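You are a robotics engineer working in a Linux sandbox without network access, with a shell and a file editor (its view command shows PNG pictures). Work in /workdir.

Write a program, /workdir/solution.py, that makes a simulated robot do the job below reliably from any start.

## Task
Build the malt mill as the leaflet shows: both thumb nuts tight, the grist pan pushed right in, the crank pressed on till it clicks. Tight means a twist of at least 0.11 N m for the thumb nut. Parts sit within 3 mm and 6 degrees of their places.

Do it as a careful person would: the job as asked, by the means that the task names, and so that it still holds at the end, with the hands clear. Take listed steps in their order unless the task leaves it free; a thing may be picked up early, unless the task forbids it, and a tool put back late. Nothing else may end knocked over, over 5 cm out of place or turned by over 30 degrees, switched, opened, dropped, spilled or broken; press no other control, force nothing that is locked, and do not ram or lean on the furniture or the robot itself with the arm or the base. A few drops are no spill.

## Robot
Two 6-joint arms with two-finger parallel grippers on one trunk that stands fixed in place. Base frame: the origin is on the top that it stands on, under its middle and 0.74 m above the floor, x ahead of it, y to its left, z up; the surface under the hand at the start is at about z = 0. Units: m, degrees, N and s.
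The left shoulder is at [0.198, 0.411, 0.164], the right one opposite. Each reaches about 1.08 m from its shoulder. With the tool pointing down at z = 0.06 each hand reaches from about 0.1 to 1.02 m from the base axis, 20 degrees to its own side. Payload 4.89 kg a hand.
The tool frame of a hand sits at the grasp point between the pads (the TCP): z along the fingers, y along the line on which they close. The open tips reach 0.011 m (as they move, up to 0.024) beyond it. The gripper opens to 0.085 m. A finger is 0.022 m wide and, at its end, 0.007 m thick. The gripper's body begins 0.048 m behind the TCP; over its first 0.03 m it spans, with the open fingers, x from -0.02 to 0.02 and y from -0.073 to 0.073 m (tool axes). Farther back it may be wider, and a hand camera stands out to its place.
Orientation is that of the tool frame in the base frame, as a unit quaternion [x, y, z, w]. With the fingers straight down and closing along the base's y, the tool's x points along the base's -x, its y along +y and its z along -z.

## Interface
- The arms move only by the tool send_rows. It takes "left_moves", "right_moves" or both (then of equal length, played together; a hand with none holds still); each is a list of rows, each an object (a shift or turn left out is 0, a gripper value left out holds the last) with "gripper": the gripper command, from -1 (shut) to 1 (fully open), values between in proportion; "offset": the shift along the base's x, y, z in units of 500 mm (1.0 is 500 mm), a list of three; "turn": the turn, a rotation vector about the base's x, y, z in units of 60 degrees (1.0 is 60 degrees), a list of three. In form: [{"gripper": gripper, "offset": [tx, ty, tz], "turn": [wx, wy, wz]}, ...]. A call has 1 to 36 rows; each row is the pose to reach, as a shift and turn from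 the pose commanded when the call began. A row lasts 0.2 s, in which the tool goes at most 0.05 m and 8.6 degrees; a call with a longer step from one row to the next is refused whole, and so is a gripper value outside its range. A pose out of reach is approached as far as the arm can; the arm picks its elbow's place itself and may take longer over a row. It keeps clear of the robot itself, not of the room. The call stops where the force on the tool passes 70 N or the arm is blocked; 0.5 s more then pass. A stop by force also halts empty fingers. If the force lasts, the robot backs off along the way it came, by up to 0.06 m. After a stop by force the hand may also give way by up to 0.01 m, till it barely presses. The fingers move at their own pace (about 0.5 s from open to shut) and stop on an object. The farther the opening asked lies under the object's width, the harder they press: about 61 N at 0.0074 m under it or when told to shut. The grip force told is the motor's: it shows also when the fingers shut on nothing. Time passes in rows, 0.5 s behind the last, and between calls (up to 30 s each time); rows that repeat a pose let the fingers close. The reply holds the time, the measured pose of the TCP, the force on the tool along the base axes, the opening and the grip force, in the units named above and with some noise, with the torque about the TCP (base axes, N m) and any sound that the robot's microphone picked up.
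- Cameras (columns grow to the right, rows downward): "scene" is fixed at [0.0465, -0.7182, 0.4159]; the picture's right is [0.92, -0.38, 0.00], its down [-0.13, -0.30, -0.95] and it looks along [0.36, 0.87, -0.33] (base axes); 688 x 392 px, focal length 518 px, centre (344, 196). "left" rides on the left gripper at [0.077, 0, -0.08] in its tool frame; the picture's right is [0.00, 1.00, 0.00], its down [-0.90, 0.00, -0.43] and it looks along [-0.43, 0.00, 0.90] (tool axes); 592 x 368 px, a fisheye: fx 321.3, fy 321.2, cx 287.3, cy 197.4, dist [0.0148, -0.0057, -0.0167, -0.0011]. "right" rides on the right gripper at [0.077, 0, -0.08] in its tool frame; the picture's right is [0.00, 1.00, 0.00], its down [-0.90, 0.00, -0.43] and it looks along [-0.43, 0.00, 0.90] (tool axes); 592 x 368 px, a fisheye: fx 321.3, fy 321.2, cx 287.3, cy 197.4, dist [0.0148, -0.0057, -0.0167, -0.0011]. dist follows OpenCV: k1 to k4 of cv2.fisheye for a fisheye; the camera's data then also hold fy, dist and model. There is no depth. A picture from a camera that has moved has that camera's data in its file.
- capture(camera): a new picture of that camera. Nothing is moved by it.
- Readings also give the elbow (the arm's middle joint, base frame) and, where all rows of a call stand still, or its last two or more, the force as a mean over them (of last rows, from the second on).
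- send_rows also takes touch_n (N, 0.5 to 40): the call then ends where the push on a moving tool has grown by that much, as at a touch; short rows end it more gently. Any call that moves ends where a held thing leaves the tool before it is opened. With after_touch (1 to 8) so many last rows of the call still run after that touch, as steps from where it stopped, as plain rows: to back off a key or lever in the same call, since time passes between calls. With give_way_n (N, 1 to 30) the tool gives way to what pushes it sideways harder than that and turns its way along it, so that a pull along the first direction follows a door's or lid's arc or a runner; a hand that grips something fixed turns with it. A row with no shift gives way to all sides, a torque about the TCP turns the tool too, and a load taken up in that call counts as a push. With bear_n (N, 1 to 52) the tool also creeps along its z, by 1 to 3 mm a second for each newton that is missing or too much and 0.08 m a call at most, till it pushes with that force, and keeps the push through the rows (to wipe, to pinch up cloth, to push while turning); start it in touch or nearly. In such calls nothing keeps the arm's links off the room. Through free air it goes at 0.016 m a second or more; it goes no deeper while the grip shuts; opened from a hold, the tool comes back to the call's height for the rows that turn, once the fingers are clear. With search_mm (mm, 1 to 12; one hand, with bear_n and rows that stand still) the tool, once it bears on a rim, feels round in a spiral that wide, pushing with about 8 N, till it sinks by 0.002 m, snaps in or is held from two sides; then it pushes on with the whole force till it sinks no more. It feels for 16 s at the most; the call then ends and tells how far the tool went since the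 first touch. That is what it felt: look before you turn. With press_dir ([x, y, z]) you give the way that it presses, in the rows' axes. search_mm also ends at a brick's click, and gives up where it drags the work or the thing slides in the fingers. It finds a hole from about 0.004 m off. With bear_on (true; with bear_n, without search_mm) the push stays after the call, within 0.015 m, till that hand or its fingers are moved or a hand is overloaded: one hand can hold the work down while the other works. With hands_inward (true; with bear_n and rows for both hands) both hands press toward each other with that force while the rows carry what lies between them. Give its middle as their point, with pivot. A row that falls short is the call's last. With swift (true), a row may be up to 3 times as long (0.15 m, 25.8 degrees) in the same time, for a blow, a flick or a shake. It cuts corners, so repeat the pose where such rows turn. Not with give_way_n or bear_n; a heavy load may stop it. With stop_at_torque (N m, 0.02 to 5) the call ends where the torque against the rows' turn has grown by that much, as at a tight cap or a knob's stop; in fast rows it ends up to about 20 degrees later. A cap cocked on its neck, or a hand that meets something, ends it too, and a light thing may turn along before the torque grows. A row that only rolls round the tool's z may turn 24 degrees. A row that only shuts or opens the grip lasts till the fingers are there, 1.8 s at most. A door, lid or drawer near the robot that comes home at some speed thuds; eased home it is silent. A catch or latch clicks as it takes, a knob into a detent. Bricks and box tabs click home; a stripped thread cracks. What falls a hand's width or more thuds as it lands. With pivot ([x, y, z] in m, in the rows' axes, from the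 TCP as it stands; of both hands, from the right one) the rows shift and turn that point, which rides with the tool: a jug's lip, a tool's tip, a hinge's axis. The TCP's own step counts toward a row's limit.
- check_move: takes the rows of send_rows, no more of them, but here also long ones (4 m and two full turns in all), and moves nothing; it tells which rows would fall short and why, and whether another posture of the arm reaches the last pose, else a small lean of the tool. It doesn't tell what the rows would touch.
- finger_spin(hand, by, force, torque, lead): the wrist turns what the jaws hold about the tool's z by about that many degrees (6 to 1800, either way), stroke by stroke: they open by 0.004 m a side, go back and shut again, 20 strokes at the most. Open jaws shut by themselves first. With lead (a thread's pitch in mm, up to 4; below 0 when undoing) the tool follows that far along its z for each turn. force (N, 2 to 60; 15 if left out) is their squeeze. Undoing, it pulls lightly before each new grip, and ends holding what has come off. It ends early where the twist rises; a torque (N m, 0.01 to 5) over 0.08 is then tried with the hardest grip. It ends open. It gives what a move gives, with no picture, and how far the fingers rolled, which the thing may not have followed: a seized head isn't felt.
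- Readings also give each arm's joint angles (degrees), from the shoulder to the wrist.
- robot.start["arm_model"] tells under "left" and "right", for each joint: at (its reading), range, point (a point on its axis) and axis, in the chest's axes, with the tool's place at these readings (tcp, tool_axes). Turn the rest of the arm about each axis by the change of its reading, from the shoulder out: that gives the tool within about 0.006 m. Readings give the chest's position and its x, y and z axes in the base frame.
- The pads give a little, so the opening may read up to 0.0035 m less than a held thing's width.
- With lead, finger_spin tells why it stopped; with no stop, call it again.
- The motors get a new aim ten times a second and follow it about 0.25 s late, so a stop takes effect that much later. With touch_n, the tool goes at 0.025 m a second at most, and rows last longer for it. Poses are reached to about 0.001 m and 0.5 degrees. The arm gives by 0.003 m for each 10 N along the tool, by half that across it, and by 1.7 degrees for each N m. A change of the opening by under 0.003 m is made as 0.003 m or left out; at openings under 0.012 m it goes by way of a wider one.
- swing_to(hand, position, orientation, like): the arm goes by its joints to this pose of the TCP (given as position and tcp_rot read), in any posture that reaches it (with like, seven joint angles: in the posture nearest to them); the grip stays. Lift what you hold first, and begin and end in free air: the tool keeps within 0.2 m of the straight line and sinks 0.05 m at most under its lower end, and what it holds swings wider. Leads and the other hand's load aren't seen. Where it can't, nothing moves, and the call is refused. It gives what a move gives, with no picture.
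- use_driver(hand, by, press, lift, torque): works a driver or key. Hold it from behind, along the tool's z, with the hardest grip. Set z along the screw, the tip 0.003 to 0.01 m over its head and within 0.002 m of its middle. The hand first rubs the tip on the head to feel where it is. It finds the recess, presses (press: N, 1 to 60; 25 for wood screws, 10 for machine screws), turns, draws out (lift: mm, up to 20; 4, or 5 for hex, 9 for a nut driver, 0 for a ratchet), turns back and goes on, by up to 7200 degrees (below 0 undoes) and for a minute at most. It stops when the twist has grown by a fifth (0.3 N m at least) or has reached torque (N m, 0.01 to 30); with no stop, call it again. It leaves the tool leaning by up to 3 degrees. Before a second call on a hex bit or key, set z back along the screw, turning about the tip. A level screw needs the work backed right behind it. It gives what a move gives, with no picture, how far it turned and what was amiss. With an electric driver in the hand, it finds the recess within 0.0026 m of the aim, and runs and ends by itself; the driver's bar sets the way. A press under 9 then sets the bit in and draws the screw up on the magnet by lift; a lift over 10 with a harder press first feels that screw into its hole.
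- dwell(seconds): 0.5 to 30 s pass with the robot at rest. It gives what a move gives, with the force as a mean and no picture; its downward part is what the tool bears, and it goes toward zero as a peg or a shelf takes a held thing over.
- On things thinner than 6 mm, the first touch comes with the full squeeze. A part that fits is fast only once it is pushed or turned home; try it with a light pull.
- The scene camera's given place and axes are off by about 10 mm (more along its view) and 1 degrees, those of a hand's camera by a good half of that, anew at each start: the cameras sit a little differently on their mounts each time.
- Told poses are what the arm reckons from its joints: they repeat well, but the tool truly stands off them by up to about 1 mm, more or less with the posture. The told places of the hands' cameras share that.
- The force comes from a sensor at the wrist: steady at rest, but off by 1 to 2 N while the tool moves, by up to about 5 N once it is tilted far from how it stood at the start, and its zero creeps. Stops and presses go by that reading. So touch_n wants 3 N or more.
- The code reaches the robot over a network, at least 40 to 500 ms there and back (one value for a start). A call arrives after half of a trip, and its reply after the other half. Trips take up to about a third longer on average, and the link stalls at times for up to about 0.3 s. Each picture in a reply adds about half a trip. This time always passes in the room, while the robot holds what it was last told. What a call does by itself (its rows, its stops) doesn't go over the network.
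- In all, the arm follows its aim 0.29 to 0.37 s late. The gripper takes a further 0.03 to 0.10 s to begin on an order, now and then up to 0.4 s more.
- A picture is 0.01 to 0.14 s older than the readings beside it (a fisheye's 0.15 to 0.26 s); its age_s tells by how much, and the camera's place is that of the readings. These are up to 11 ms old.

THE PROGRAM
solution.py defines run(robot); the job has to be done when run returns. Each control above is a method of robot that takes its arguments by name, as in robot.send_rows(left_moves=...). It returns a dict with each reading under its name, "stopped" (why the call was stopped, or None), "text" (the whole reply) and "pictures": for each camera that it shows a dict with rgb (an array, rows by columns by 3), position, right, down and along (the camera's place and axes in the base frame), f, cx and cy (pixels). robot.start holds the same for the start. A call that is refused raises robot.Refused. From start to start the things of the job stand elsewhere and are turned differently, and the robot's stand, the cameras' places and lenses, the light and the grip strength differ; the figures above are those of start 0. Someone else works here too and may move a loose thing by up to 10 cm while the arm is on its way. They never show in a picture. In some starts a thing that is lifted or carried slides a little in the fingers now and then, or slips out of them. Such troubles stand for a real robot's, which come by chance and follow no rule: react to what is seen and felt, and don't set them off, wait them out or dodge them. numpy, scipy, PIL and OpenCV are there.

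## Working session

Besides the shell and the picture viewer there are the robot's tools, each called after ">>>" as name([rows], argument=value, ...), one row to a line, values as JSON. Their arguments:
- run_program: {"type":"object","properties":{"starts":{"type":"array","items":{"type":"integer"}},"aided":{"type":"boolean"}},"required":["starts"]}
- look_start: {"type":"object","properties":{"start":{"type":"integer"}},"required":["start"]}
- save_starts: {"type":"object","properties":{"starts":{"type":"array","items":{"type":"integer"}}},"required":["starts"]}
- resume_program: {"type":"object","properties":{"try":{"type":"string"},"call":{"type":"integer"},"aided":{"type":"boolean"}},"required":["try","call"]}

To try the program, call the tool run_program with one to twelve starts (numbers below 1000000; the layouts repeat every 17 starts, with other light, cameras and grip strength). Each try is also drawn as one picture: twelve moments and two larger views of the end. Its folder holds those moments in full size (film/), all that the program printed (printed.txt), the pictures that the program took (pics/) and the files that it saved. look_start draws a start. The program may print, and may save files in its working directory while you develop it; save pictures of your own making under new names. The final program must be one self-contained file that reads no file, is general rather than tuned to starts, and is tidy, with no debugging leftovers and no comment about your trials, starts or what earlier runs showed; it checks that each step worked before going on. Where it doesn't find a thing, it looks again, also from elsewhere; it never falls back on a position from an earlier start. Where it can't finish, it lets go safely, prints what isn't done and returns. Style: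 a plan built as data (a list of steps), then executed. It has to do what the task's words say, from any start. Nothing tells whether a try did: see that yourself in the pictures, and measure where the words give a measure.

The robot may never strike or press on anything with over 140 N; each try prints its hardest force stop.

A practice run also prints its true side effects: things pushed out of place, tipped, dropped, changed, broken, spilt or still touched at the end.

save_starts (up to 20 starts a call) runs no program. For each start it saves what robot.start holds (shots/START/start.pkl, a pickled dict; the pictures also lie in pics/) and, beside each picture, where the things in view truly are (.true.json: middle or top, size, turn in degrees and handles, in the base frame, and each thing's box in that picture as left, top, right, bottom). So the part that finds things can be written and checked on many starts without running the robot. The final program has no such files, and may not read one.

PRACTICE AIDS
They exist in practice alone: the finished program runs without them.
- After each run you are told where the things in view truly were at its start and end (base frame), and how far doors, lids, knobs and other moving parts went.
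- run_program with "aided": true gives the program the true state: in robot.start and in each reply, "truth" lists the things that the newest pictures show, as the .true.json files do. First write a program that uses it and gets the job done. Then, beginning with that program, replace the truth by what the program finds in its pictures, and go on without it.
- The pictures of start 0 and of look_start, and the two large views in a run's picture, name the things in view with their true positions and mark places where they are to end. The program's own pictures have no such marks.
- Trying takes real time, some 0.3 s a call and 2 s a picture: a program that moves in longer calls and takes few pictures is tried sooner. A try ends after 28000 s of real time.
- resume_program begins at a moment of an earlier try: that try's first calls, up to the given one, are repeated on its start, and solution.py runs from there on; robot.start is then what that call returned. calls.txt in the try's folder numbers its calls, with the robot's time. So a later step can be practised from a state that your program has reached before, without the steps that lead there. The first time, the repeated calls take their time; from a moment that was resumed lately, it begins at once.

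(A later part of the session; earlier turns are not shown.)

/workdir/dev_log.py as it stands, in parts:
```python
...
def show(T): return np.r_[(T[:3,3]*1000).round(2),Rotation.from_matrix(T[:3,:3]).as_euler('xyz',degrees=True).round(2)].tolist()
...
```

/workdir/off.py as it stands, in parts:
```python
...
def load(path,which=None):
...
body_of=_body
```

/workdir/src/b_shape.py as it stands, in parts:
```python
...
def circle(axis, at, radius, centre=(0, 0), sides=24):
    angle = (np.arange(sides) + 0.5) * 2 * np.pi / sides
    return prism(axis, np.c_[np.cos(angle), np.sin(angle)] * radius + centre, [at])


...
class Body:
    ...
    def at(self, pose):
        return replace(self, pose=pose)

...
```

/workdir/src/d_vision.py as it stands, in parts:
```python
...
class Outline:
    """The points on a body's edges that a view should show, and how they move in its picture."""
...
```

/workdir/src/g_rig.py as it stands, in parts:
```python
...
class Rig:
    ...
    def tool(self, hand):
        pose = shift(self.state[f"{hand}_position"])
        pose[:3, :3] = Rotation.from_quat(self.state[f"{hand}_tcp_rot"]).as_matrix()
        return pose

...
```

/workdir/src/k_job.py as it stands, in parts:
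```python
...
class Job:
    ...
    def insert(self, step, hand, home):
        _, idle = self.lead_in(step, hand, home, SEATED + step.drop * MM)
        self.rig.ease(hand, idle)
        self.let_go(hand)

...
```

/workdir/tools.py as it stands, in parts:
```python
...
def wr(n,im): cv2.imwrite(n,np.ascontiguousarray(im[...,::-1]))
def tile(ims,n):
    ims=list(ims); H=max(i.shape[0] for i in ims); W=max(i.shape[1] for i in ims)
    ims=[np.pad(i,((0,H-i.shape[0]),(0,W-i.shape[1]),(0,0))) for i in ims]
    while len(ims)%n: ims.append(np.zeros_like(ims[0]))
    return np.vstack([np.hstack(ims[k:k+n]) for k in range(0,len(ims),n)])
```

```bash
cd /workdir && cat src/d_vision.py; cat off.py dev_log.py dev_run.py tr.sh nt.sh
```

```text
# ---------------------------------------------------------------- seeing

BLURS, DIRECTIONS = (2.0, 0.8), 8
TONE_SPREAD = np.array([0.15, 0.025, 0.035])
PLATE_MIDDLE, PLATE_HALF = np.array([0.06, 0.42]), np.array([0.101, 0.096])


def off_plate(points):
    """How far points lie beside the nearer of the arms' foot plates; below zero on it."""
    return (abs(np.stack([points[..., 0], abs(points[..., 1])], -1) - PLATE_MIDDLE) - PLATE_HALF).max(-1)


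class View:
    """A picture of a hand camera. Its mount holds the camera's calibration, shared by all its views."""

    def __init__(self, picture, mount):
        self.image = cv2.GaussianBlur(np.asarray(picture["rgb"], np.float32), (0, 0), 0.6)
        self.told = shift(picture["position"])
        axes = np.c_[picture["right"], picture["down"], picture["along"]]
        self.told[:3, :3] = Rotation.from_matrix(axes).as_matrix()
        self.focal = np.array([picture["f"], picture.get("fy", picture["f"])])
        self.centre = np.array([picture["cx"], picture["cy"]])
        self.dist = picture.get("dist", np.zeros(4))
        self.mount = mount
        self.blockers = []
        self.robot_depth = np.full(self.image.shape[:2], np.inf, np.float32)

    @property
    def pose(self):
        return self.told @ self.mount.error

    def project(self, points):
        p = apply(inv(self.pose), points)
        r = np.hypot(p[..., 0], p[..., 1]) + 1e-12
        angle = np.arctan2(r, p[..., 2])
        square, k = np.minimum(angle * angle, 1.7), self.dist
        bent = angle * (1 + square * (k[0] + square * (k[1] + square * (k[2] + square * k[3]))))
        return p[..., :2] * (bent / r)[..., None] * self.focal + self.centre

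    @property
    def eye(self):
        return self.pose[:3, 3]

    @property
    def tool(self):
        return self.told @ inv(self.mount.told)

    def cover(self, spheres):
        """Notes where parts of the robot, given as spheres, stand in the picture."""
        sight = spheres[:, :3] - self.eye
        distance = np.linalg.norm(sight, axis=1)
        angle = np.arange(12)[:, None] * np.pi / 6
        for k in np.argsort(-distance):
            if sight[k] @ self.pose[:3, 2] > 0.2 * distance[k] and distance[k] > 1.3 * spheres[k, 3]:
                a = unit(np.cross(sight[k], self.pose[:3, 0]))
                b = unit(np.cross(sight[k], a))
                rim = self.project(spheres[k, :3] + 1.1 * spheres[k, 3] * (np.cos(angle) * a + np.sin(angle) * b))
                cv2.fillConvexPoly(self.robot_depth, rim.round().astype(np.int32), float(distance[k]))

    def shows(self, points):
        height, width = self.image.shape[:2]
        u, v = np.moveaxis(self.project(points), -1, 0)
        depth = self.robot_depth[np.clip(v, 0, height - 1).astype(int), np.clip(u, 0, width - 1).astype(int)]
        return ((u > 4) & (u < width - 5) & (v > 4) & (v < height - 5)
                & (np.hypot(u - self.centre[0], v - self.centre[1]) < self.focal[0])
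                & (np.linalg.norm(points - self.eye, axis=-1) < depth))

    @cached_property
    def ridges(self):
        """Maps (blur x direction x rows x columns, 0 to 255) of how clearly an edge of that direction passes."""
        gx, gy = (cv2.Scharr(self.image, -1, *order, scale=1 / 32) for order in ((1, 0), (0, 1)))
        xx, xy, yy = (cv2.GaussianBlur((a * b).sum(2), (0, 0), 0.6) for a, b in ((gx, gx), (gx, gy), (gy, gy)))
        level = np.linalg.norm(self.image, axis=2) + 60
        maps = np.zeros((len(BLURS), DIRECTIONS, *level.shape), np.uint8)
        for k in range(DIRECTIONS):
            c, s = np.cos(k * np.pi / DIRECTIONS), np.sin(k * np.pi / DIRECTIONS)
            across = np.maximum(c * c * xx + 2 * c * s * xy + s * s * yy, 0)
            contrast = (np.maximum(np.sqrt(across) - np.sqrt(np.maximum(xx + yy - across, 0)), 0) / level) ** 2
            ridge = (contrast / (cv2.dilate(contrast.astype(np.float32), np.ones((3, 3))) + 0.03 ** 2)).astype(np.float32)
            for b, blur in enumerate(BLURS):
                wide = cv2.GaussianBlur(ridge, (0, 0), blur) * (0.8 + 0.3 * blur)
                maps[b, k] = np.minimum(255, 255 * wide)
        return maps

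    def tones(self):
        """Brightness and two colour differences of each pixel, in units of their spread on a plain surface."""
        red, green, blue = np.moveaxis(np.log(self.image + 12), -1, 0)
        return np.dstack([(red + green + blue) / 3, red - green, green - blue]) / TONE_SPREAD

    def backdrops(self):
        """For the table and for the arms' foot plates: the pixels that should show it, and those that may."""
        height, width = self.image.shape[:2]
        pixels = (np.dstack(np.meshgrid(np.arange(width), np.arange(height))) - self.centre) / self.focal
        angle = np.linalg.norm(pixels, axis=2) + 1e-9
        sight = np.dstack([pixels * (np.sin(angle) / angle)[..., None], np.cos(angle)]) @ self.pose[:3, :3].T
        ground = self.eye[:2] + sight[..., :2] * (self.eye[2] / np.maximum(-sight[..., 2:], 1e-3))
        beside, free = off_plate(ground), np.isinf(self.robot_depth) & (angle < 1)
        return {"table": (free & (beside > 0.01) & (abs(ground - [0.3, 0]) < [0.3, 0.6]).all(2), free),
                "plate": (free & (beside < -0.01), beside < 0.012)}

    @cached_property
    def oddness(self):
        """How unlike its backdrop each pixel looks, from 0 to 1."""
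        tones = self.tones()
        u, v = np.meshgrid(np.linspace(-1, 1, tones.shape[1]), np.linspace(-1, 1, tones.shape[0]))
        terms = np.dstack([np.ones_like(u), u, v, u * u, u * v, v * v])
        distance = np.full(u.shape, 1e4)
        for name, (sure, possible) in self.backdrops().items():
            if name not in self.mount.backdrops:
                continue
            off = tones - self.mount.backdrops[name]
            sample, basis = off[::3, ::3][sure[::3, ::3]], terms[::3, ::3][sure[::3, ::3]]
            shading = np.zeros((6, 3))
            for spread in ((3, 1.5, 1.5), 1, 1, 1, 1):
                weight = 1 / (1 + (((sample - basis @ shading) / spread) ** 2).sum(1, keepdims=True) / 2) ** 3
                shading = np.linalg.solve(basis.T @ (basis * weight) + np.diag([2, 20, 20, 20, 20, 20]),
                                          basis.T @ (sample * weight))
            grain = sample - basis @ shading
            grain = grain[(grain ** 2).sum(1) < 6]
            spread = (grain.T @ grain + 10 * np.eye(3)) / (len(grain) + 10) + np.diag([0.4, 0.32, 0.29]) ** 2
            off -= terms @ shading
            unlike = ((off @ np.linalg.inv(spread)) * off).sum(2)
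            distance = np.where(possible, np.minimum(distance, unlike), distance)
        return (distance ** 2 / (distance ** 2 + 22 ** 2)).astype(np.float32)

    def unhidden(self, bodies):
        """1 for the pixels that show neither the robot nor one of the bodies, else 0."""
        hidden = np.isfinite(self.robot_depth).astype(np.uint8)
        for body in [blocker for blocker, _ in self.blockers] + list(bodies):
            for points in body.shape.outlines:
                points = body.world(points)
                ahead = unit(points - self.eye) @ self.pose[:3, 2] > 0.1
                if ahead.sum() > 2:
                    cv2.fillConvexPoly(hidden, cv2.convexHull(self.project(points[ahead]).round().astype(np.int32)), 1)
        return 1 - cv2.dilate(hidden, np.ones((5, 5))).astype(np.float32)

    def colours(self, pixels):
        pixels = pixels.astype(np.float32)
        return cv2.remap(self.image, pixels[..., 0], pixels[..., 1], cv2.INTER_CUBIC,
                         borderMode=cv2.BORDER_REPLICATE)


@dataclass
class Mount:
    """A hand camera's told place on the tool, how it truly sits against that, and the tones of its backdrops."""
    told: np.ndarray
    error: np.ndarray = field(default_factory=lambda: np.eye(4))
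    backdrops: dict = field(default_factory=dict)

    def learn_backdrops(self, views):
        for name in ("table", "plate"):
            sample = np.vstack([view.tones()[view.backdrops()[name][0]][::7] for view in views])
            if len(sample) > 50:
                sample = sample[::len(sample) // 1500 + 1]
                self.backdrops[name] = sample[(cdist(sample, sample) < 1.5).sum(1).argmax()]


class Outline:
    """The points on a body's edges that a view should show, and how they move in its picture."""

    def __init__(self, body, view, others=(), most=None):
        eye = view.eye
        index = body.shape.seen_from(body.local(eye), most)
        points = body.world(body.shape.points[index])
        keep = view.shows(points)
        for other, margin in itertools.chain(view.blockers, ((other, 0.2 * MM) for other in others)):
            keep[keep] = ~other.hides(points[keep], eye, margin)
        self.view, self.index, self.points = view, index[keep], points[keep]
        self.pixels = view.project(self.points)
        self.slope = (view.project(self.points[:, None] + 1e-5 * np.eye(3)) - self.pixels[:, None]) / 1e-5
        along = np.einsum("ikj,ik->ij", self.slope, body.shape.along[self.index] @ body.pose[:3, :3].T)
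        density = np.linalg.norm(self.slope, axis=(1, 2)) / np.sqrt(2)
        self.weight = body.shape.weight[self.index] * np.minimum(1, np.linalg.norm(along, axis=1) / density)
        self.along = unit(along)
        self.across = self.along[:, ::-1] * [1, -1]
        self.direction = (np.arctan2(*self.across.T[::-1]) * DIRECTIONS / np.pi).round().astype(int) % DIRECTIONS
        self.origin = body.pose[:3, 3]

    def flow(self, twists):
        """Pixel motions (points x twists x 2) for twists of the body, see play()."""
        motion = (twists[:, :3] + np.cross(twists[:, 3:6], self.points[:, None])
                  + twists[:, 6:] * (self.points - self.origin)[:, None])
        return motion @ self.slope

    def score(self, moves, blur):
        """How much edge lies under the points after each set of moves (sets x points x 2)."""
        maps = self.view.ridges[blur]
        u, v = np.moveaxis(self.pixels + 0.5 + moves, -1, 0).astype(np.int32)
        return maps[self.direction, v.clip(0, maps.shape[1] - 1), u.clip(0, maps.shape[2] - 1)] @ self.weight / 255

    def nearest(self, reach):
        """For each point, how far across it the likeliest edge lies (pixels) and how clear that is."""
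        if not len(self.index):
            return np.zeros(0), np.zeros(0)
        steps = np.arange(-np.ceil(reach) - 1.5, np.ceil(reach) + 1.51, 0.5)
        line = self.pixels[:, None] + self.across[:, None] * steps[:, None]
        a, b, c = (self.view.colours(line + side * self.along[:, None]) for side in (-1.0, 0.0, 1.0))
        mean = (a + b + c) / 3
        rise = np.linalg.norm(mean[:, 2:] - mean[:, :-2], axis=2)
        askew = np.linalg.norm(a - c, axis=2)[:, 2:-2] / 2
        contrast = np.maximum(0, rise[:, 1:-1] - askew) / (np.linalg.norm(mean[:, 2:-2], axis=2) + 60)
        offsets = steps[2:-2]
        peak = (rise[:, 1:-1] >= rise[:, :-2]) & (rise[:, 1:-1] > rise[:, 2:]) & (abs(offsets) <= reach + 0.3)
        clear = peak * contrast ** 2 / (contrast ** 2 + 0.04 ** 2)
        best = (clear * np.exp(-(offsets / reach) ** 2)).argmax(1)
        row = np.arange(len(best))
        a, b, c = (rise[row, best + k] for k in range(3))
        fine = np.clip(0.5 * (a - c) / np.minimum(a - 2 * b + c, -1e-6), -0.5, 0.5)
        return offsets[best] + fine * 0.5, clear[row, best]


def trust(offset, clear, reach):
    return clear / (1 + (offset / (0.4 * reach)) ** 2) ** 2


def play(frame, shifts=(0, 0, 0), turns=(0, 0, 0), growth=0.0):
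    """Twists (velocity at the base's origin, spin, growth) that span how far a body may lie off its pose:
    shifts (mm) along and turns (degrees) about the axes of a frame."""
    axes = frame[:3, :3].T
    spins = axes * np.radians(turns)[:, None]
    twists = np.r_[np.c_[axes * np.array(shifts)[:, None] * MM, np.zeros((3, 4))],
                   np.c_[np.cross(frame[:3, 3], spins), spins, np.zeros(3)], [[0, 0, 0, 0, 0, 0, growth]]]
    return twists[twists.any(1)]


def flat_play(body, shifts, degrees):
    return play(shift(body.middle), (shifts, shifts, 0), (0, 0, degrees))


def twisted(body, twist):
    middle = body.middle
    pose = shift(middle + twist[:3] + np.cross(twist[3:6], middle)) @ turn(twist[3:6], np.degrees(1)) @ shift(-middle)
    return replace(body, pose=pose @ body.pose, scale=body.scale * (1 + twist[6]))


def search(body, views, twists, others=(), count=1500):
    """The pose within the play at which most of the body's edges lie on edges in the views."""
    outlines = [outline for outline in (Outline(body, view, others, 500) for view in views) if len(outline.index) > 5]
    if not outlines:
        return body
    flows = [outline.flow(twists) for outline in outlines]
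    pixel = 1 / np.maximum(1, np.sqrt(np.concatenate([(flow ** 2).sum(2) for flow in flows]).mean(0)))
    random = np.random.default_rng(0)
    tries = random.uniform(-1, 1, (count, len(twists)))
    for blur, jitter, size in ((0, 1.2, 600), (0, 0.8, 600), (1, 0.5, 300), (1, 0.25, 150), (1, 0, 0)):
        scores = sum(outline.score(np.tensordot(tries, flow, (1, 1)), blur) for outline, flow in zip(outlines, flows))
        best = tries[np.argsort(-scores * (1 - 0.02 * (tries ** 2).mean(1)))[:max(1, size // 10)]]
        tries = np.r_[best, np.repeat(best, 9, 0) + random.normal(0, jitter, (9 * len(best), len(twists))) * pixel]
        tries = tries.clip(-1.1, 1.1)
    return twisted(body, best[0] @ twists)


def refine(body, views, twists, others=(), reaches=(2.5, 2, 1.5, 1.5)):
    """The pose nearby at which the body's edges lie best on those in the views."""
    gone = np.zeros(len(twists))
    for reach in reaches:
        normal, push = np.eye(len(twists)), -gone
        for view in views:
            outline = Outline(body, view, others)
            offset, clear = outline.nearest(reach)
            weight = trust(offset, clear, reach) * outline.weight
            effect = np.einsum("ikj,ij->ik", outline.flow(twists), outline.across)
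            normal, push = normal + effect.T @ (effect * weight[:, None]), push + effect.T @ (weight * offset)
        step = np.linalg.solve(normal, push)
        body, gone = twisted(body, step @ twists), gone + step
    return body


def tally(body, views, others=()):
    """How many of the body's edge points the views bear out, and how many they should show."""
    outlines = [Outline(body, view, others) for view in views]
    return (sum(trust(*outline.nearest(2), 2) @ outline.weight for outline in outlines),
            sum(outline.weight.sum() for outline in outlines))


def support(body, views, others=()):
    """The share (0 to 1) of the body's edges that the views bear out."""
    found, total = tally(body, views, others)
    return found / (total + 10)


def fill(body, views):
    """How much the least striking piece of the body stands out from the backdrop, from 0 to 1.
    The nuts are as dark as the foot plates, so nothing can be told of them there."""
    if body.kind == "thumb nut" and off_plate(body.middle) < 0.02:
        return 0.5
    least = 1.0
    for core in body.shape.cores:
        points, values = body.world(core), []
        for view in views:
            u, v = view.project(points[view.shows(points)]).round().astype(int).T
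            values += list(view.oddness[v, u])
        least = min(least, np.mean(values) if values else 1.0)
    return least


def fit(body, views, twists, others=()):
    return refine(search(body, views, twists, others), views, twists, others)


def calibrate(body, views):
    """Fits the pose and scale of an upright body, and with them the mount of the camera that took the views."""
    mount = views[0].mount
    rough = play(shift(body.middle), (12, 12, 0), (0, 0, 3), 0.06)
    guides = [fit(search(body, [view], rough, count=6000), [view], play(shift(body.middle), (2, 2, 5), (1.5, 1.5, 1.5)))
              for view in views]
    marks = [view.project(guide.world(body.shape.points)) for view, guide in zip(views, guides)]
    sureness = [support(guide, [view]) ** 2 for view, guide in zip(views, guides)]
    for step, reach in enumerate((30, 10, 5, 3, 2.5, 2, 1.5, 1.5, 1.5)):
        twists = play(shift(body.middle), (10, 10, 10), (0, 0, 3), 0.03)
        normal, push = np.eye(11), np.zeros(11)
        for view, mark, sure in zip(views, marks, sureness):
            outline = Outline(body, view)
            if step < 4:
                offset, clear = ((mark[outline.index] - outline.pixels) * outline.across).sum(1), sure
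            else:
                offset, clear = outline.nearest(reach)
            weight = trust(offset, clear, reach) * outline.weight
            flow = np.concatenate([outline.flow(twists), -outline.flow(play(view.pose, (5, 5, 5), (1, 1, 1)))], 1)
            effect = np.einsum("ikj,ij->ik", flow, outline.across)
            normal, push = normal + effect.T @ (effect * weight[:, None]), push + effect.T @ (weight * offset)
        change = np.linalg.solve(normal, push)
        body = twisted(body, change[:5] @ twists)
        mount.error = mount.error @ nudge(np.eye(4), np.r_[5 * MM * change[5:8], np.radians(change[8:11])])
    return body
# offline helpers: exec the sources, load logs, draw overlays
import sys,pickle,time,glob,json
for f in sorted(glob.glob('/workdir/src/*.py')): exec(compile(open(f).read(),f,'exec'))
exec(open('/workdir/dev_log.py').read())
sys.path.insert(0,'/workdir')
from tools import wr,tile
def load(path,which=None):
    if not path.endswith('.pkl'): path=f'/workdir/runs/{path}/log.pkl'
    D=pickle.load(open(path,'rb'))
    class R: start=D['start']
    bench=Bench();rig=Rig(R,bench);V=[]
    for i,e in enumerate(D['log']):
        if which is not None and i not in which: V.append(None);continue
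        pic=dict(e['pic'])
        if 'png' in pic: pic['rgb']=cv2.imdecode(np.frombuffer(pic['png'],np.uint8),1)
        if 'job' in e: restore(bench,rig,e['job'])
        rig.state.update(e['state']);rig.call=lambda c,**k:dict(pictures={e['cam']:pic})
        v=rig.capture(e['cam']);v.tag=e['tag'];v.hand=e['cam'];v.e=e;v.read=rig.tool(e['cam']);V.append(v)
    if 'end' in D: restore(bench,rig,D['end'])
    for h,m in D.get('mounts',{}).items(): rig.mounts[h].error=m
    return D,rig,V
def all_truth(D,upto=None):
    T={}
    for tr in [D['start'].get('truth') or []]+[e['truth'] or [] for e in D['log'][:upto]]:
        for t in tr:
            T[(t['name'],tuple(np.round(np.array(t['centre'][:2])/.004)))]=t
    return list(T.values())
def overlay(view,bodies,z=3,pad=12,reach=1.5,raw=False,others=()):
    E=[Outline(b,view,[o for o in bodies if o is not b]+list(others)) for b in bodies]
    px=np.vstack([e.pixels for e in E])
    if not len(px): return np.zeros((10,10,3),np.uint8)
    lo=np.maximum(px.min(0)-pad,0).astype(int); hi=(px.max(0)+pad).astype(int)
    im=view.image[lo[1]:hi[1],lo[0]:hi[0]]
    if z>20: z=z/max(im.shape[:2])
    im=cv2.resize(im,None,fx=z,fy=z,interpolation=cv2.INTER_CUBIC); im=(255*(np.clip(im,0,255)/255)**.75).astype(np.uint8)
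    if raw: return im
    for e in E:
        o,c=e.nearest(reach)
        for p,oo,cc in zip(e.pixels,o,c):
            q=((p-lo+.5)*z-.5)*16
            cv2.circle(im,(int(q[0]),int(q[1])),14,(0,255,0) if cc>.3 and abs(oo)<.7 else (0,80,255),-1,cv2.LINE_AA,4)
    return im
body_of=_body


import pickle, time, traceback
LOG=[];TRACE=[];CHECK=[];T0=time.time();NCALL=[0]
def show(T): return np.r_[(T[:3,3]*1000).round(2),Rotation.from_matrix(T[:3,:3]).as_euler('xyz',degrees=True).round(2)].tolist()
KNOWN=('position','tcp_rot','contact_force','ft_torque','finger_gap','gripper_force','joint angles','elbow','mean force','chest','joints allow','arm_model','pictures','truth')
def _fmt(x):
    if isinstance(x,(float,np.floating,np.ndarray)): return str(np.round(x,3).tolist())
    if isinstance(x,(list,tuple)): return '['+','.join(_fmt(y) for y in x)+']'
    return str(x)
def note(*a): TRACE.append('   # '+' '.join(map(_fmt,a)))
def _plain(b): return None if b is None else (b.kind,b.pose.copy(),b.scale)
def _body(p): return None if p is None else MAST if p[0]=='mast' else Body(CRADLE if p[0]=='cradle' else SHAPES[p[0]],p[1].copy(),p[2],p[0])
def dump(job):
    b=job.bench
    return dict(table=b.table,unseen=b.unseen,wall=b.wall,area=None if b.area is None else (np.packbits(b.area),b.area.shape),frame=_plain(b.frame),mounted={k:_plain(v) for k,v in b.mounted.items()},loose=[_plain(x) for x in b.loose],fixtures=[_plain(x) for x in b.fixtures],held={h:_plain(x) for h,x in job.rig.held.items()},mounts={h:(m.told.copy(),m.error.copy(),dict(m.backdrops)) for h,m in job.rig.mounts.items()})
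def restore(bench,rig,c):
    bench.table,bench.unseen,bench.wall=c['table'],c['unseen'],c['wall'] if isinstance(c['wall'],tuple) else (X,c['wall'])
    if c['area']: bench.area=np.unpackbits(c['area'][0])[:np.prod(c['area'][1])].reshape(c['area'][1])>0
    bench.frame=_body(c['frame']);bench.mounted={k:_body(v) for k,v in c['mounted'].items()};bench.loose=list(map(_body,c['loose']));bench.fixtures=list(map(_body,c['fixtures']))
    for h,(t,e,bd) in c['mounts'].items(): m=rig.mounts[h];m.told,m.error,m.backdrops=t.copy(),e.copy(),dict(bd);rig.held[h]=_body(c['held'][h])
def checkpoint(job,name,setback=None):
    CHECK.append(dict(dump(job),name=name,call=NCALL[0],setback=setback and (type(setback).__name__,str(setback),getattr(setback,'kind',None),getattr(setback,'place',None))));TAG[0]=name
    return f'cp{len(CHECK)-1} call {NCALL[0]} real {time.time()-T0:.0f}'
def _wrap(job):
    rig=job.rig;inner=rig.call
    def call(control,**a):
        try: rep=inner(control,**a)
        except Slip: rep=dict(rig.state);TRACE.append('SLIP');record(control,a,rep);raise
        record(control,a,rep);return rep
    def record(control,a,rep):
        NCALL[0]+=1;n=NCALL[0]
        if control=='capture':
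            pic=dict(rep['pictures'][a['camera']]);pic['png']=cv2.imencode('.png',pic.pop('rgb'))[1].tobytes()
            LOG.append(dict(cam=a['camera'],pic=pic,tag=TAG[0],state={k:v for k,v in rig.state.items() if k not in('pictures','truth','text','arm_model')},truth=rep.get('truth'),job=dict(dump(job),area=None)))
            TRACE.append(f"{n} capture {a['camera']} [{len(LOG)-1}]")
        else:
            hs=[h for h in HANDS if h+'_moves' in a or a.get('hand')==h] or HANDS
            o={k:(len(v) if k.endswith('moves') else np.round(v,3).tolist() if isinstance(v,(list,float)) else v) for k,v in a.items()}
            x={k:v for k,v in rep.items() if not any(w in k for w in KNOWN) and k not in('t','text','stopped')}
            TRACE.append(f"{n} t{rep['t']} {control if control!='send_rows' else ''} {o} "+' '.join(f"{(np.array(rep[h+'_position'])*1e3).round(1).tolist()} F{rep[h+'_contact_force']} gap{rep[h+'_finger_gap']*1e3:.1f} g{rep[h+'_gripper_force']}" for h in hs)+(f" STOP {rep['stopped'][:110]}" if rep['stopped'] and not x else '')+(f' {x}' if x else ''))
    rig.call=call
TAG=[''];JOBS=[]
def _save(robot):
    pickle.dump(dict(start={k:v for k,v in robot.start.items()},log=LOG,check=CHECK,end=dump(JOBS[0])),open('log.pkl','wb'))
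    open('trace.txt','w').write('\n'.join(TRACE)+'\n');print('real %.0f'%(time.time()-T0))
def truth_bodies(truth,s=None):
    out=[]
    if s is None: s=[t for t in truth if t['name']=='mill frame'][0]['size'][0]/.1553
    for t in truth:
        n=t['name'];c=np.array(t['centre']);y=t['yaw'];foot=t['foot_top_z'][0]
        k={'mill frame':'frame','bronze bearing':'bearing','malt hopper':'hopper','grist pan':'pan','mill crank':'crank'}.get(n,n)
        if k not in SHAPES: continue
        T=shift(c[0],c[1],foot)@turn(Z,y);sc=s
        if k=='pan':T=T@shift(0,.0108*s,0)
        if 'roller' in k:T=shift(c)@turn(Z,y-90)@shift(-.013*s*(k[0]=='d'),0,0)
        if k=='crank':T=shift(c)@turn(Z,y-90)@shift(-.0366*s,-.033*s,0)@turn(X,90)
        if k=='leaflet':sc=t['size'][0]/.430;T=T@shift(0,-.0996*sc,0)
        out.append(Body(SHAPES[k],T,sc,k))
    return out
_run,_init,_persist=run,Job.__init__,Job.persist
RESUME=None;UNTIL=None
def _new(self,robot):
    if RESUME:
        D=pickle.load(open(f'/workdir/runs/{RESUME[0]}/log.pkl','rb'));st=dict(D['start']);st.update({k:v for k,v in robot.start.items() if k!='pictures'});robot.start=st
    _init(self,robot);_wrap(self);JOBS.append(self)
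    if RESUME:
        c=D['check'][RESUME[1]];restore(self.bench,self.rig,c);self.skip=c['name'];self.pending=c['setback'];NCALL[0]=c['call'];self.rig.call('dwell',seconds=.5)
def _pers(self,name,attempt):
    if getattr(self,'skip',name)!=name: return True
    self.__dict__.pop('skip',None);p=self.__dict__.pop('pending',None)
    if name==UNTIL: return False
    if p:
        todo=[Lost(*p[1:]) if p[0]=='Lost' else Setback(p[1])]
        def again():
            if todo: raise todo.pop()
            return attempt()
        return _persist(self,name,again)
    return _persist(self,name,attempt)
Job.__init__,Job.persist=_new,_pers
def run(robot):
    try: _run(robot)
    except Exception: print(traceback.format_exc()[-1500:])
    _save(robot)
#!/bin/bash
# tr.sh run from-pattern to-pattern
sed -n "/$2/,/${3:-XXXX}/p" runs/$1/trace.txt | sed "s/'left_moves'/L/;s/'right_moves'/R/;s/the force on the tool changed by as much as was asked/TOUCH/;s/; the commanded pose now lies on the row's line, as far along as the tool got//;s/; the commanded pose is now the measured one/ CM/;s/stopped in row/row/;s/ hand)/)/;s/'//g;s/, /,/g" | cut -c1-${4:-260}
#!/bin/bash
# nt.sh RUN [from] [to] [width]: notes only
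sed -n "/${2:-cp0}/,/${3:-XXXX}/p" runs/$1/trace.txt | grep '#\|SLIP' | grep -v ' candidate ' | sed 's/   # //;s/, /,/g;s/\([0-9]\.[0-9][0-9][0-9]\)[0-9]*/\1/g' | sed 's/^stock.*missing/stock missing/' | cut -c1-${4:-200}
```

```bash
cd /workdir && ./nt.sh 014_start3 cp13 cp22 230; cat > /tmp/a.py <<'E'
import sys;sys.path.insert(0,'/workdir')
from off import *
D=pickle.load(open('runs/014_start3/log.pkl','rb'))
last={}
for i,e in enumerate(D['log']):
    for t in e['truth'] or []:
        if t['name'] in('malt hopper','grist pan','mill crank','mill frame') or 'cradle' in t['name'] or 'leaf' in t['name']:
            c=np.round(np.array(t['centre'])*1e3).tolist()+[round(t['yaw'])]
            if t['name'] not in last or np.abs(np.array(c)-last[t['name']]).max()>1.5: print(i,t['name'],c);last[t['name']]=np.array(c)
for b in D['check'][15]['loose']: print(b[0],show(b[1]))
E
python3 /tmp/a.py | head -70
```

```text
== drive roller cp13 call 320 real 576
inspected drive roller [367.06,-86.57,17.94,0.0,0.0,-90.64] moved [0.001,0.702] [0.369,0.101,0.116,0.263,0.094,0.052,0.174,0.248,0.125,0.097,0.114] 0.992
transfer drive roller right drive roller 2.855 tilt 0.0 31.0
seen [0.3,-2.48,0.0,0.0,0.0,1.68] 0.312 0.994
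held [0.01,-0.29,-0.54,0.04,-0.1,-0.34] 0.24 gap 29.9 30.263
load [-0.18,0.03,0.46,0.31,-0.09,-0.17] 0.307 0.338 0.353
frame [0.14,-0.89,0.01,0.0,0.0,0.26] 0.571
load [-0.6,-0.14,-0.03,-0.18,0.57,-0.17] 0.3 0.337 0.345
frame [-0.26,0.38,0.02,0.0,0.0,0.01] 0.571
off [-0.19,-0.51,4.85]
off [-0.19,-0.51,4.85]
frame [-0.15,0.06,0.09,0.0,0.0,-0.05] 0.549
seated drive roller 1 [-0.45,0.49,0.21,-0.0,0.17,-0.11] [-1.21,1.22,-0.65,-1.82,0.66,0.79] [0.433,0.517]
== left keeper bar cp14 call 342 real 609
inspected keeper bar [449.77,45.29,-3.28,0.0,0.0,-157.78] moved [0.001,179.982] [0.595,0.595] 0.990
transfer keeper bar right left keeper bar 0.769 tilt 0.0 0.0
seen [0.06,-0.44,0.0,0.0,0.0,0.06] 0.615 0.991
held [-0.23,0.52,-0.49,-0.03,0.1,0.08] 0.568 gap 15.8 16.168
load [0.19,-0.05,-0.4,-0.25,-0.05,0.09] 0.599 0.641 0.643
frame [-0.23,0.81,-0.61,0.0,0.0,-0.03] 0.59
load [0.35,0.03,-0.73,-0.01,0.2,0.11] 0.584 0.619 0.62
frame [0.56,-0.54,0.41,0.0,0.0,-0.02] 0.577
off [0.16,0.03,-0.62]
off [0.16,0.03,-0.62]
frame [-0.59,0.2,-0.25,0.0,0.0,0.03] 0.549
seated keeper bar 1 [0.54,-0.35,-0.12,0.0,0.18,-0.17] [1.08,-0.06,-0.64,0.18,-1.16,-0.35] [0.673,0.713]
== right keeper bar cp15 call 363 real 637
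inspected keeper bar [298.8,266.35,-3.28,0.0,0.0,-29.79] moved [0.0,179.936] [0.604,0.604] 0.985
transfer keeper bar right right keeper bar 1.204 tilt 0.0 0.0
seen [-0.0,0.29,-0.0,0.0,0.0,0.15] 0.679 0.990
SETBACK the right arm didn't get through: it fell short
== right keeper bar cp16 call 371 real 648
SETBACK the right arm didn't get through: it fell short
== right keeper bar cp17 call 372 real 649
inspected keeper bar [298.54,266.44,-3.28,0.0,0.0,150.27] moved [0.0,179.943] [0.588,0.588] 0.990
transfer keeper bar left right keeper bar 1.199 tilt 0.0 0.0
seen [0.52,0.05,0.0,0.0,0.0,0.0] 0.738 0.990
SETBACK the left arm didn't get through: stopped in row 2 (left hand): the force on the tool passed its limit at 70 N (the readings are from after the stop); the commanded pose is now the measured one
== right keeper bar cp18 call 380 real 663
inspected keeper bar [299.12,266.48,-3.28,0.0,0.0,150.15] moved [0.001,0.112] [0.555,0.555] 0.992
transfer keeper bar right right keeper bar 2.012 tilt 0.0 0.0
seen [-0.29,-0.73,0.0,0.0,0.0,0.16] 0.347 0.981
SETBACK the right arm didn't get through: stopped in row 3 (right hand): the force on the tool changed by as much as was asked; the commanded pose now lies on the row's line,as far along as the tool got
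== right keeper bar cp19 call 392 real 679
inspected keeper bar [299.41,269.76,-3.28,0.0,0.0,149.35] moved [0.003,0.804] [0.342,0.342,0.363,0.101,0.103,0.056,0.14,0.058,0.094,0.04,0.153,0.138,0.04,0.081,0.076,0.088,0.048,0.061,0.082,0.035,0.031,0.143,0.067,0.03,0.036,0.061
transfer keeper bar left right keeper bar 1.975 tilt 0.0 0.0
seen [4.58,-1.25,0.0,0.0,0.0,-3.89] 0.038 0.995
SETBACK the keeper bar doesn't lie as it did
== right keeper bar cp20 call 400 real 697
inspected keeper bar [308.44,284.33,-3.28,0.0,0.0,138.77] moved [0.017,10.582] [0.062,0.062,0.056,0.042,0.054,0.013,0.017,0.058,0.013,0.072,0.05,0.043,0.054,0.018,0.014,0.013,0.036,0.027,0.022,0.019,0.045,0.045,0.015,0.01,0.016] 0
SETBACK the keeper bar isn't where it was seen
== right keeper bar cp21 call 405 real 705
stock missing {}
inspected keeper bar [296.49,272.32,-3.28,0.0,0.0,143.54] moved [0.0,0.391] [0.601,0.601] 0.990
transfer keeper bar right right keeper bar 4.967 tilt 15.0 15.0
seen [0.1,-0.02,0.0,0.0,0.0,0.33] 0.663 0.990
held [-0.07,0.04,-0.01,0.03,-0.2,-0.3] 0.0 gap 56.5 55.966
SLIP
SETBACK a part slipped out of the fingers
== right keeper bar cp22 call 427 real 749
0 mill frame [175.0, -10.0, 63.0, -81]
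0 malt hopper [428.0, 241.0, 49.0, 152]
0 grist pan [405.0, 446.0, 18.0, 18]
0 mill crank [262.0, -306.0, 8.0, 40]
0 leaflet [620.0, -323.0, 126.0, -92]
1 roller cradle [402.0, -87.0, 2.0, -90]
36 mill frame [178.0, -14.0, 63.0, -80]
41 mill frame [188.0, -38.0, 63.0, -72]
46 mill frame [186.0, -42.0, 63.0, -71]
51 mill frame [185.0, -45.0, 63.0, -69]
56 mill frame [190.0, -46.0, 63.0, -70]
61 mill frame [187.0, -58.0, 63.0, -68]
85 malt hopper [377.0, 233.0, 49.0, 153]
102 roller cradle [400.0, -87.0, 2.0, -90]
116 malt hopper [379.0, 236.0, 49.0, 152]
121 malt hopper [367.0, 246.0, 64.0, 154]
122 malt hopper [365.0, 250.0, 43.0, -43]
123 malt hopper [360.0, 227.0, 43.0, 80]
124 malt hopper [347.0, 233.0, 56.0, -40]
125 malt hopper [351.0, 238.0, 52.0, -41]
126 malt hopper [355.0, 240.0, 43.0, 139]
174 mill crank [213.0, -233.0, 8.0, 46]
181 mill crank [305.0, -264.0, 37.0, 60]
182 mill crank [306.0, -263.0, 8.0, 60]
186 mill crank [256.0, -180.0, 125.0, 22]
187 mill crank [256.0, -180.0, 101.0, 22]
189 mill crank [216.0, -175.0, 61.0, -168]
194 malt hopper [179.0, 138.0, 43.0, -178]
200 malt hopper [179.0, 139.0, 43.0, 176]
201 malt hopper [181.0, -51.0, 194.0, 108]
202 malt hopper [186.0, -59.0, 172.0, 112]
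203 malt hopper [186.0, -58.0, 135.0, 111]
203 mill crank [216.0, -175.0, 61.0, -176]
208 grist pan [70.0, -106.0, 69.0, -68]
209 grist pan [66.0, -107.0, 49.0, -68]
210 grist pan [116.0, -86.0, 36.0, -68]
210 mill crank [216.0, -175.0, 61.0, -174]
hopper [427.87, 241.5, -3.28, 0.0, 0.0, 152.62]
pan [400.55, 457.22, -3.28, 0.0, 0.0, 18.81]
crank [211.7, -299.07, 7.72, 90.0, 0.0, -50.41]
keeper bar [298.81, 266.5, -3.28, 0.0, 0.0, 150.27]
thumb nut [226.62, -175.69, -3.28, 0.0, 0.0, 0.0]
thumb nut [116.76, -178.03, -3.28, 0.0, 0.0, 0.0]
```

```bash
cd /workdir; ./nt.sh 014_start3 cp22 XXXX 150 | grep -v '^frame\|^load' | head -90; ls runs/014_start3
```

```text
== right keeper bar cp22 call 427 real 749
stock missing {}
inspected keeper bar [276.89,288.26,4.8,-34.91,-90.0,0.0] moved [0.0,180.0] [0.456,0.456,0.127,0.05,0.441,0.128,0.12,0.031] 0.985
transfer keeper bar right None 11.526 tilt 15.0 15.0
seen [0.0,0.46,0.53,0.19,0.0,0.0] 0.37 0.991
held [0.34,-0.05,0.34,0.06,-0.2,0.07] 0.358 gap 56.5 55.966
SLIP
SETBACK a part slipped out of the fingers
== right keeper bar cp23 call 445 real 789
stock missing {}
inspected keeper bar [175.41,216.84,4.8,65.72,90.0,0.0] moved [0.001,0.036] [0.444,0.444,0.152,0.073,0.431,0.159,0.138] 0.990
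transfer keeper bar right None 10.409 tilt 30.0 60.0
seen [0.0,0.29,0.34,0.01,0.0,0.0] 0.296 0.990
held [0.16,0.29,-0.47,1.28,-0.02,0.03] 0.452 gap 56.5 55.966
== right keeper bar cp24 call 469 real 834
inspected keeper bar [162.26,192.28,-3.28,-0.1,-0.39,150.32] moved [0.0,179.388] [0.585,0.585] 0.990
transfer keeper bar right right keeper bar 2.728 tilt 0.406 0.0
seen [0.14,-0.15,-0.0,-0.0,0.0,-0.13] 0.631 0.991
held [0.28,0.08,-0.36,-0.09,-0.03,0.29] 0.472 gap 15.8 16.168
off [-0.11,0.07,7.55]
off [-0.94,0.41,-0.55]
seated keeper bar 1 [-0.55,0.02,0.03,0.08,-0.18,-0.22] [-0.71,0.07,0.05,0.21,0.2,-0.38] [0.702,0.718]
== left thumb nut cp25 call 490 real 866
inspected thumb nut [116.89,-177.25,-3.28,0.0,0.0,0.86] moved [0.001,0.856] [0.566,0.566] 0.996
transfer thumb nut left left thumb nut 0.869 tilt 0.0 0.0
seen [0.47,-0.35,0.0,0.0,0.0,0.0] 0.558 0.995
held [-0.39,-0.17,0.16,-0.0,0.15,-0.14] 0.381 gap 21.6 21.557
off [0.31,0.13,5.89]
off [0.31,0.13,5.89]
off [0.29,0.36,-1.61]
seated thumb nut 1 [-0.01,0.09,-0.01,-0.01,-0.05,0.0] [0.17,0.51,0.23,1.51,-0.81,-5.57] [0.44,0.458]
== right thumb nut cp26 call 519 real 1070
inspected thumb nut [226.94,-175.41,-3.28,0.0,0.0,0.51] moved [0.0,0.513] [0.652,0.652] 0.996
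transfer thumb nut right right thumb nut 1.698 tilt 0.0 0.0
seen [0.27,-0.31,0.0,0.0,0.0,0.0] 0.552 0.994
held [0.18,0.03,-0.3,0.22,-0.15,-0.04] 0.404 gap 20.5 21.557
off [0.04,-0.05,5.79]
off [0.04,-0.05,5.79]
off [0.08,-0.72,-2.11]
seated thumb nut 1 [-0.02,0.04,0.02,-0.13,0.01,0.0] [-0.21,-1.27,1.11,-2.65,0.32,2.0] [0.473,0.525]
== crank cp27 call 549 real 1312
inspected crank [212.09,-298.97,7.72,90.0,0.0,-50.29] moved [0.0,0.121] [0.527,0.009,0.509,0.037,0.175,0.067,0.038,0.091,0.035] 0.986
transfer crank right crank 3.775 tilt 20.0 20.0
seen [0.05,0.0,-0.22,0.0,-0.08,-0.0] 0.569 0.991
held [-0.07,0.07,-0.47,-0.17,-0.04,0.32] 0.444 gap 6.1 5.286
SLIP
SETBACK a part slipped out of the fingers
== crank cp28 call 562 real 1333
stock missing {}
inspected crank [162.63,-231.54,7.72,90.0,0.0,-43.63] moved [0.0,0.071] [0.503,0.016,0.489,0.203,0.104,0.078,0.112,0.166,0.157] 0.989
transfer crank left None 5.118 tilt 0.0 0.0
seen [0.57,0.0,0.26,0.0,-0.17,-0.0] 0.414 0.990
held [0.63,0.12,-0.21,0.28,0.05,0.24] 0.401 gap 6.1 5.286
== crank cp29 call 587 real 1384
inspected crank [256.37,-274.23,7.72,90.0,0.0,-29.97] moved [0.001,0.42] [0.44,0.006,0.44,0.135,0.078] 0.987
transfer crank right crank 3.775 tilt 20.0 20.0
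seen [-0.31,0.0,-0.1,0.0,0.2,0.0] 0.538 0.990
held [-0.59,-0.3,-0.18,-0.09,-0.41,0.27] 0.321 gap 6.1 5.286
off [0.66,0.46,-0.51]
off [0.66,0.46,-0.51]
off [-1.77,1.13,-0.31]
seated crank 1 [0.26,-0.31,0.02,-0.07,0.01,-0.13] [0.31,-0.31,0.81,0.04,0.18,-0.33] [0.488,0.504]
== hopper cp30 call 622 real 1462
inspected hopper [395.24,205.17,43.15,-138.64,90.0,0.0] moved [0.0,0.069] [0.458,0.458,0.027,0.038,0.026,0.031,0.026,0.018,0.032,0.026,0.444,0.444,0.1
transfer hopper right hopper 11.899 tilt 50.0 52.228
seen [0.0,0.02,1.39,0.04,0.0,-0.0] 0.487 0.958
held [-0.27,-0.05,0.22,-0.08,0.17,-0.09] 0.522 gap 3.2 3.006
SLIP
SETBACK a part slipped out of the fingers
== hopper cp31 call 638 real 1502
stock missing {}
inspected hopper [231.37,140.49,43.15,2.22,-90.0,0.0] moved [0.0,180.0] [0.493,0.494,0.03,0.042,0.039,0.031,0.043,0.038,0.028,0.037,0.479,0.101,0.119,
transfer hopper right hopper 12.108 tilt 50.0 52.228
seen [0.0,0.44,-0.32,0.04,0.0,0.0] 0.486 0.968
held [-0.59,-0.16,-0.39,-0.03,0.13,-0.07] 0.475 gap 3.2 3.006
off [-0.48,0.19,0.03]
off [-0.48,0.19,0.03]
seated hopper 1 [-0.57,0.02,0.09,0.06,-0.01,-0.31] [-0.11,0.59,0.43,0.36,-0.45,-0.04] [0.477,0.451]
== grist pan into the frame's mouth cp32 call 667 real 1568
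inspected pan [400.81,457.17,-3.28,0.0,0.0,18.78] moved [0.0,0.031] [0.504,0.427] 0.967
transfer pan right grist pan into the frame's mouth 1.017 tilt 7.5 7.5
seen [0.72,-0.05,0.0,0.0,0.0,-0.07] 0.331 0.968
held [0.3,0.39,0.07,-0.07,0.03,0.14] 0.168 gap 15.8 14.095
off [-0.33,-0.44,2.39]
seated pan 1 [-0.22,0.08,0.0,-0.05,-0.13,-0.15] [-3.84,-2.71,0.1,2.17,1.33,0.86] [0.091,0.357]
seated pan 3 [-0.32,-0.17,0.18,-0.11,-0.03,-0.17] [-0.67,-4.12,0.46,1.69,0.55,-0.13] [0.226,0.345]
NOT SEATED
== grist pan right in cp33 call 697 real 1617
inspected pan [126.82,-81.19,15.24,-1.69,-0.55,111.9] moved [0.001,179.88] [0.486,0.499] 0.972
SETBACK no grasp fits the pan
calls.txt
film
film.png
log.pkl
pics
printed.txt
solution.py
trace.txt
```

```bash
cd /workdir && ./tr.sh 014_start3 cp32 cp33 200; grep -B2 -A1 '^SLIP' runs/014_start3/trace.txt | cut -c1-170
```

```text
   # == grist pan into the frames mouth cp32 call 667 real 1568
668 t1938.0  {L: 12} [-203.0,726.4,367.3] F[1.7,0.9,0.6] gap0.0 g32.0 {stops so far: 1,the hardest at 70 N}
669 t1942.2  {R: 17} [383.1,401.1,155.5] F[-0.6,-0.1,0.5] gap13.0 g0.0 {stops so far: 1,the hardest at 70 N}
670 capture right [204]
671 t1944.0  {L: 3} [-202.5,725.4,365.9] F[1.8,0.8,0.6] gap0.0 g32.7 {stops so far: 1,the hardest at 70 N}
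672 t1946.9  {R: 11} [433.8,405.1,155.9] F[-0.7,-1.5,0.6] gap13.0 g0.1 {stops so far: 1,the hardest at 70 N}
673 capture right [205]
   # inspected pan [400.81,457.17,-3.28,0.0,0.0,18.78] moved [0.0,0.031] [0.504,0.427] 0.9670000076293945
   # transfer pan right grist pan into the frames mouth 1.017 tilt 7.5 7.5
674 t1949.0  {L: 3} [-202.4,726.5,367.1] F[1.3,0.1,0.2] gap0.0 g32.1 {stops so far: 1,the hardest at 70 N}
675 t1953.0  {R: 16} [426.6,383.7,92.1] F[-0.7,-1.3,0.3] gap29.9 g0.1 {stops so far: 1,the hardest at 70 N}
676 capture right [206]
   # seen [0.72,-0.05,0.0,0.0,0.0,-0.07] 0.331 0.968999981880188
677 t1954.7  {R: 3} [425.6,385.6,78.0] F[-1.0,-0.8,0.5] gap29.9 g0.1 {stops so far: 1,the hardest at 70 N}
678 t1957.1  {R: 8,touch_n: 7} [424.3,389.8,42.6] F[-1.1,-0.8,0.1] gap29.9 g0.1 {stops so far: 1,the hardest at 70 N}
679 t1958.2  {R: 1} [424.4,389.7,42.7] F[-1.6,-0.8,0.3] gap15.8 g40.0 {stops so far: 1,the hardest at 70 N}
680 capture right [207]
   # held [0.3,0.39,0.07,-0.07,0.03,0.14] 0.168 gap 15.8 14.095
681 t1960.3  {R: 5} [424.0,389.8,72.8] F[-1.0,-1.1,0.0] gap15.8 g39.9 {stops so far: 1,the hardest at 70 N}
682 t1968.4  {R: 36} [141.4,-37.6,337.9] F[-0.6,-1.2,-0.4] gap15.8 g40.0 {stops so far: 1,the hardest at 70 N}
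683 t1973.7  {R: 23} [14.5,-128.1,94.3] F[-0.8,-1.3,-0.6] gap15.8 g39.3 {stops so far: 1,the hardest at 70 N}
684 capture right [208]
   # load [-3.33,0.08,5.27,0.31,-1.78,-0.03] 0.122 0.143 0.289
685 t1975.6  {R: 4} [10.7,-129.0,75.4] F[-0.4,-0.6,0.1] gap15.8 g40.0 {stops so far: 1,the hardest at 70 N}
686 capture right [209]
   # load [0.33,-0.12,-0.05,-0.34,-0.12,-0.36] 0.309 0.312 0.315
687 t1977.2  {R: 2} [10.7,-129.1,69.0] F[-1.0,-1.1,-0.5] gap15.8 g40.0 {stops so far: 1,the hardest at 70 N}
688 t1982.3  {R: 22,touch_n: 4} [61.0,-108.4,68.2] F[-0.9,-1.2,-1.1] gap15.8 g39.9 {stops so far: 1,the hardest at 70 N}
   # off [-0.33,-0.44,2.39]
689 t1983.9  {R: 3,touch_n: 3} [61.3,-108.4,64.4] F[-0.2,-0.2,0.3] gap15.8 g39.8 {stops so far: 1,the hardest at 70 N,row 3 (right): "TOUCH"}
690 t1985.7  {R: 1} [61.2,-108.3,64.3] F[-0.7,-1.2,-0.3] gap20.2 g0.0 {stops so far: 1,the hardest at 70 N}
691 t1987.6  {R: 6} [57.8,-109.8,98.9] F[-0.9,-1.2,0.2] gap20.2 g0.0 {stops so far: 1,the hardest at 70 N}
692 capture right [210]
   # seated pan 1 [-0.22,0.08,0.0,-0.05,-0.13,-0.15] [-3.84,-2.71,0.1,2.17,1.33,0.86] [0.091,0.357]
693 t1989.4  {L: 3} [-202.3,726.3,367.1] F[1.4,0.7,0.5] gap0.0 g32.0 {stops so far: 1,the hardest at 70 N}
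694 t1995.3  {R: 25} [96.8,-98.9,140.9] F[-0.8,-0.4,0.2] gap20.2 g0.1 {stops so far: 1,the hardest at 70 N}
695 capture right [211]
696 t2002.1  {R: 27} [65.5,-95.5,128.7] F[0.1,-0.4,0.0] gap20.2 g0.0 {stops so far: 1,the hardest at 70 N}
697 capture right [212]
   # frame [-0.44,0.06,-0.1,0.0,0.0,0.14] 0.544
   # seated pan 3 [-0.32,-0.17,0.18,-0.11,-0.03,-0.17] [-0.67,-4.12,0.46,1.69,0.55,-0.13] [0.226,0.345]
   # NOT SEATED
   # == grist pan right in cp33 call 697 real 1617
   # held [-0.07,0.04,-0.01,0.03,-0.2,-0.3] 0.0 gap 56.5 55.966
426 t1055.7  {'right_moves': 5} [291.9, 275.2, 63.4] F[-0.7, -1.4, -0.5] gap56.5 g39.7 {'stops so far': '1, the hardest at 70 N'}
SLIP
427 t1057.3  {'right_moves': 31} [270.5, 286.7, 114.5] F[-0.8, -0.4, 0.2] gap0.0 g32.1 {'taken': '', 'stopped in row 3 (left hand)': "the force on the tool changed by as 
--
   # held [0.34,-0.05,0.34,0.06,-0.2,0.07] 0.358 gap 56.5 55.966
444 t1099.2  {'right_moves': 5} [261.0, 300.3, 51.4] F[-0.9, -0.1, -0.4] gap56.5 g39.1 {'stops so far': '1, the hardest at 70 N'}
SLIP
445 t1105.8  {'right_moves': 27} [178.0, 196.0, 159.1] F[0.0, 0.0, 1.5] gap0.0 g30.2 {'taken': '', 'stopped in row 3 (left hand)': "the force on the tool changed by as mu
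--
   # held [-0.07,0.07,-0.47,-0.17,-0.04,0.32] 0.444 gap 6.1 5.286
561 t1686.1  {'right_moves': 5} [249.1, -291.6, 57.1] F[-2.0, -2.1, -1.0] gap6.1 g39.3 {'stops so far': '1, the hardest at 70 N'}
SLIP
562 t1688.0  {'right_moves': 11} [254.9, -209.4, 120.7] F[-2.0, -1.6, 0.8] gap0.0 g32.0 {'taken': '', 'stopped in row 3 (left hand)': "the force on the tool changed by as
--
   # held [-0.27,-0.05,0.22,-0.08,0.17,-0.09] 0.522 gap 3.2 3.006
637 t1862.2  {'right_moves': 5} [273.6, 226.7, 82.4] F[0.3, -0.5, -4.7] gap3.2 g35.2 {'stops so far': '1, the hardest at 70 N'}
SLIP
638 t1866.1  {'right_moves': 36} [192.4, 89.1, 248.3] F[-0.2, -0.6, -0.9] gap0.0 g32.1 {'taken': '', 'stopped in row 3 (left hand)': "the force on the tool changed by as 
```

```bash
cd /workdir && cat > /tmp/a.py <<'E'
import sys;sys.path.insert(0,'/workdir')
from off import *
D,rig,V=load('014_start3',range(204,216))
ims=[]
for i in range(206,len(V)):
    v=V[i];j=v.e['job']
    T=[t for t in v.e['truth'] if t['name']=='grist pan']
    print(i,[ (np.round(np.array(t['centre'])*1e3,1).tolist(),np.round(np.array(t['size'])*1e3,1).tolist(),round(t['yaw'],1),t['foot_top_z']) for t in T])
    ims.append(np.clip(v.image,0,255).astype(np.uint8))
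print(show(D['end']['frame'][1]),D['end']['frame'][2])
wr('/tmp/o.png',tile(ims[:9],3))
E
python3 /tmp/a.py
```

```text
206 [([405.0, 446.0, 18.0], [91.0, 134.0, 42.0], 18.0, [-0.003, 0.039])]
207 [([405.0, 446.0, 18.0], [91.0, 134.0, 42.0], 19.0, [-0.003, 0.039])]
208 [([70.0, -106.0, 69.0], [91.0, 134.0, 42.0], -68.0, [0.048, 0.091])]
209 [([66.0, -107.0, 49.0], [91.0, 134.0, 42.0], -68.0, [0.025, 0.072])]
210 [([116.0, -86.0, 36.0], [91.0, 134.0, 42.0], -68.0, [0.015, 0.057])]
211 [([116.0, -86.0, 36.0], [91.0, 134.0, 42.0], -68.0, [0.015, 0.057])]
212 [([116.0, -86.0, 36.0], [91.0, 134.0, 42.0], -68.0, [0.015, 0.057])]
213 [([116.0, -86.0, 36.0], [91.0, 134.0, 42.0], -68.0, [0.015, 0.057])]
214 [([116.0, -86.0, 36.0], [91.0, 134.0, 42.0], -68.0, [0.015, 0.057])]
215 [([116.0, -86.0, 36.0], [91.0, 134.0, 42.0], -68.0, [0.015, 0.057])]Traceback (most recent call last):
  File "/tmp/a.py", line 6, in <module>
    v=V[i];j=v.e['job']
             ^^^
AttributeError: 'NoneType' object has no attribute 'e'
```

```bash
cd /workdir && cat > /tmp/a.py <<'E'
import sys;sys.path.insert(0,'/workdir')
from off import *
D,rig,V=load('014_start3',range(204,216))
ims=[]
for i in (206,207,208,209,210,214):
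    v=V[i];j=v.e['job']
    b=[body_of(x) for x in j['loose']]
    if j['held']['right']: h=body_of(j['held']['right']);b=[h.at(v.tool@h.pose)]
    if not b: b=[body_of(x) for x in D['check'][33]['loose']]
    im=np.clip(v.image,0,255).astype(np.uint8).copy()
    for p in Outline(b[0],v).pixels: cv2.circle(im,tuple(p.round().astype(int)),1,(0,255,0),-1)
    ims.append(im)
print(show(D['end']['frame'][1]),D['end']['frame'][2])
wr('/tmp/o.png',tile(ims,3))
E
python3 /tmp/a.py
```

```text
[186.34, -58.06, -3.35, 0.0, 0.0, -67.86] 1.0364067521203304
```

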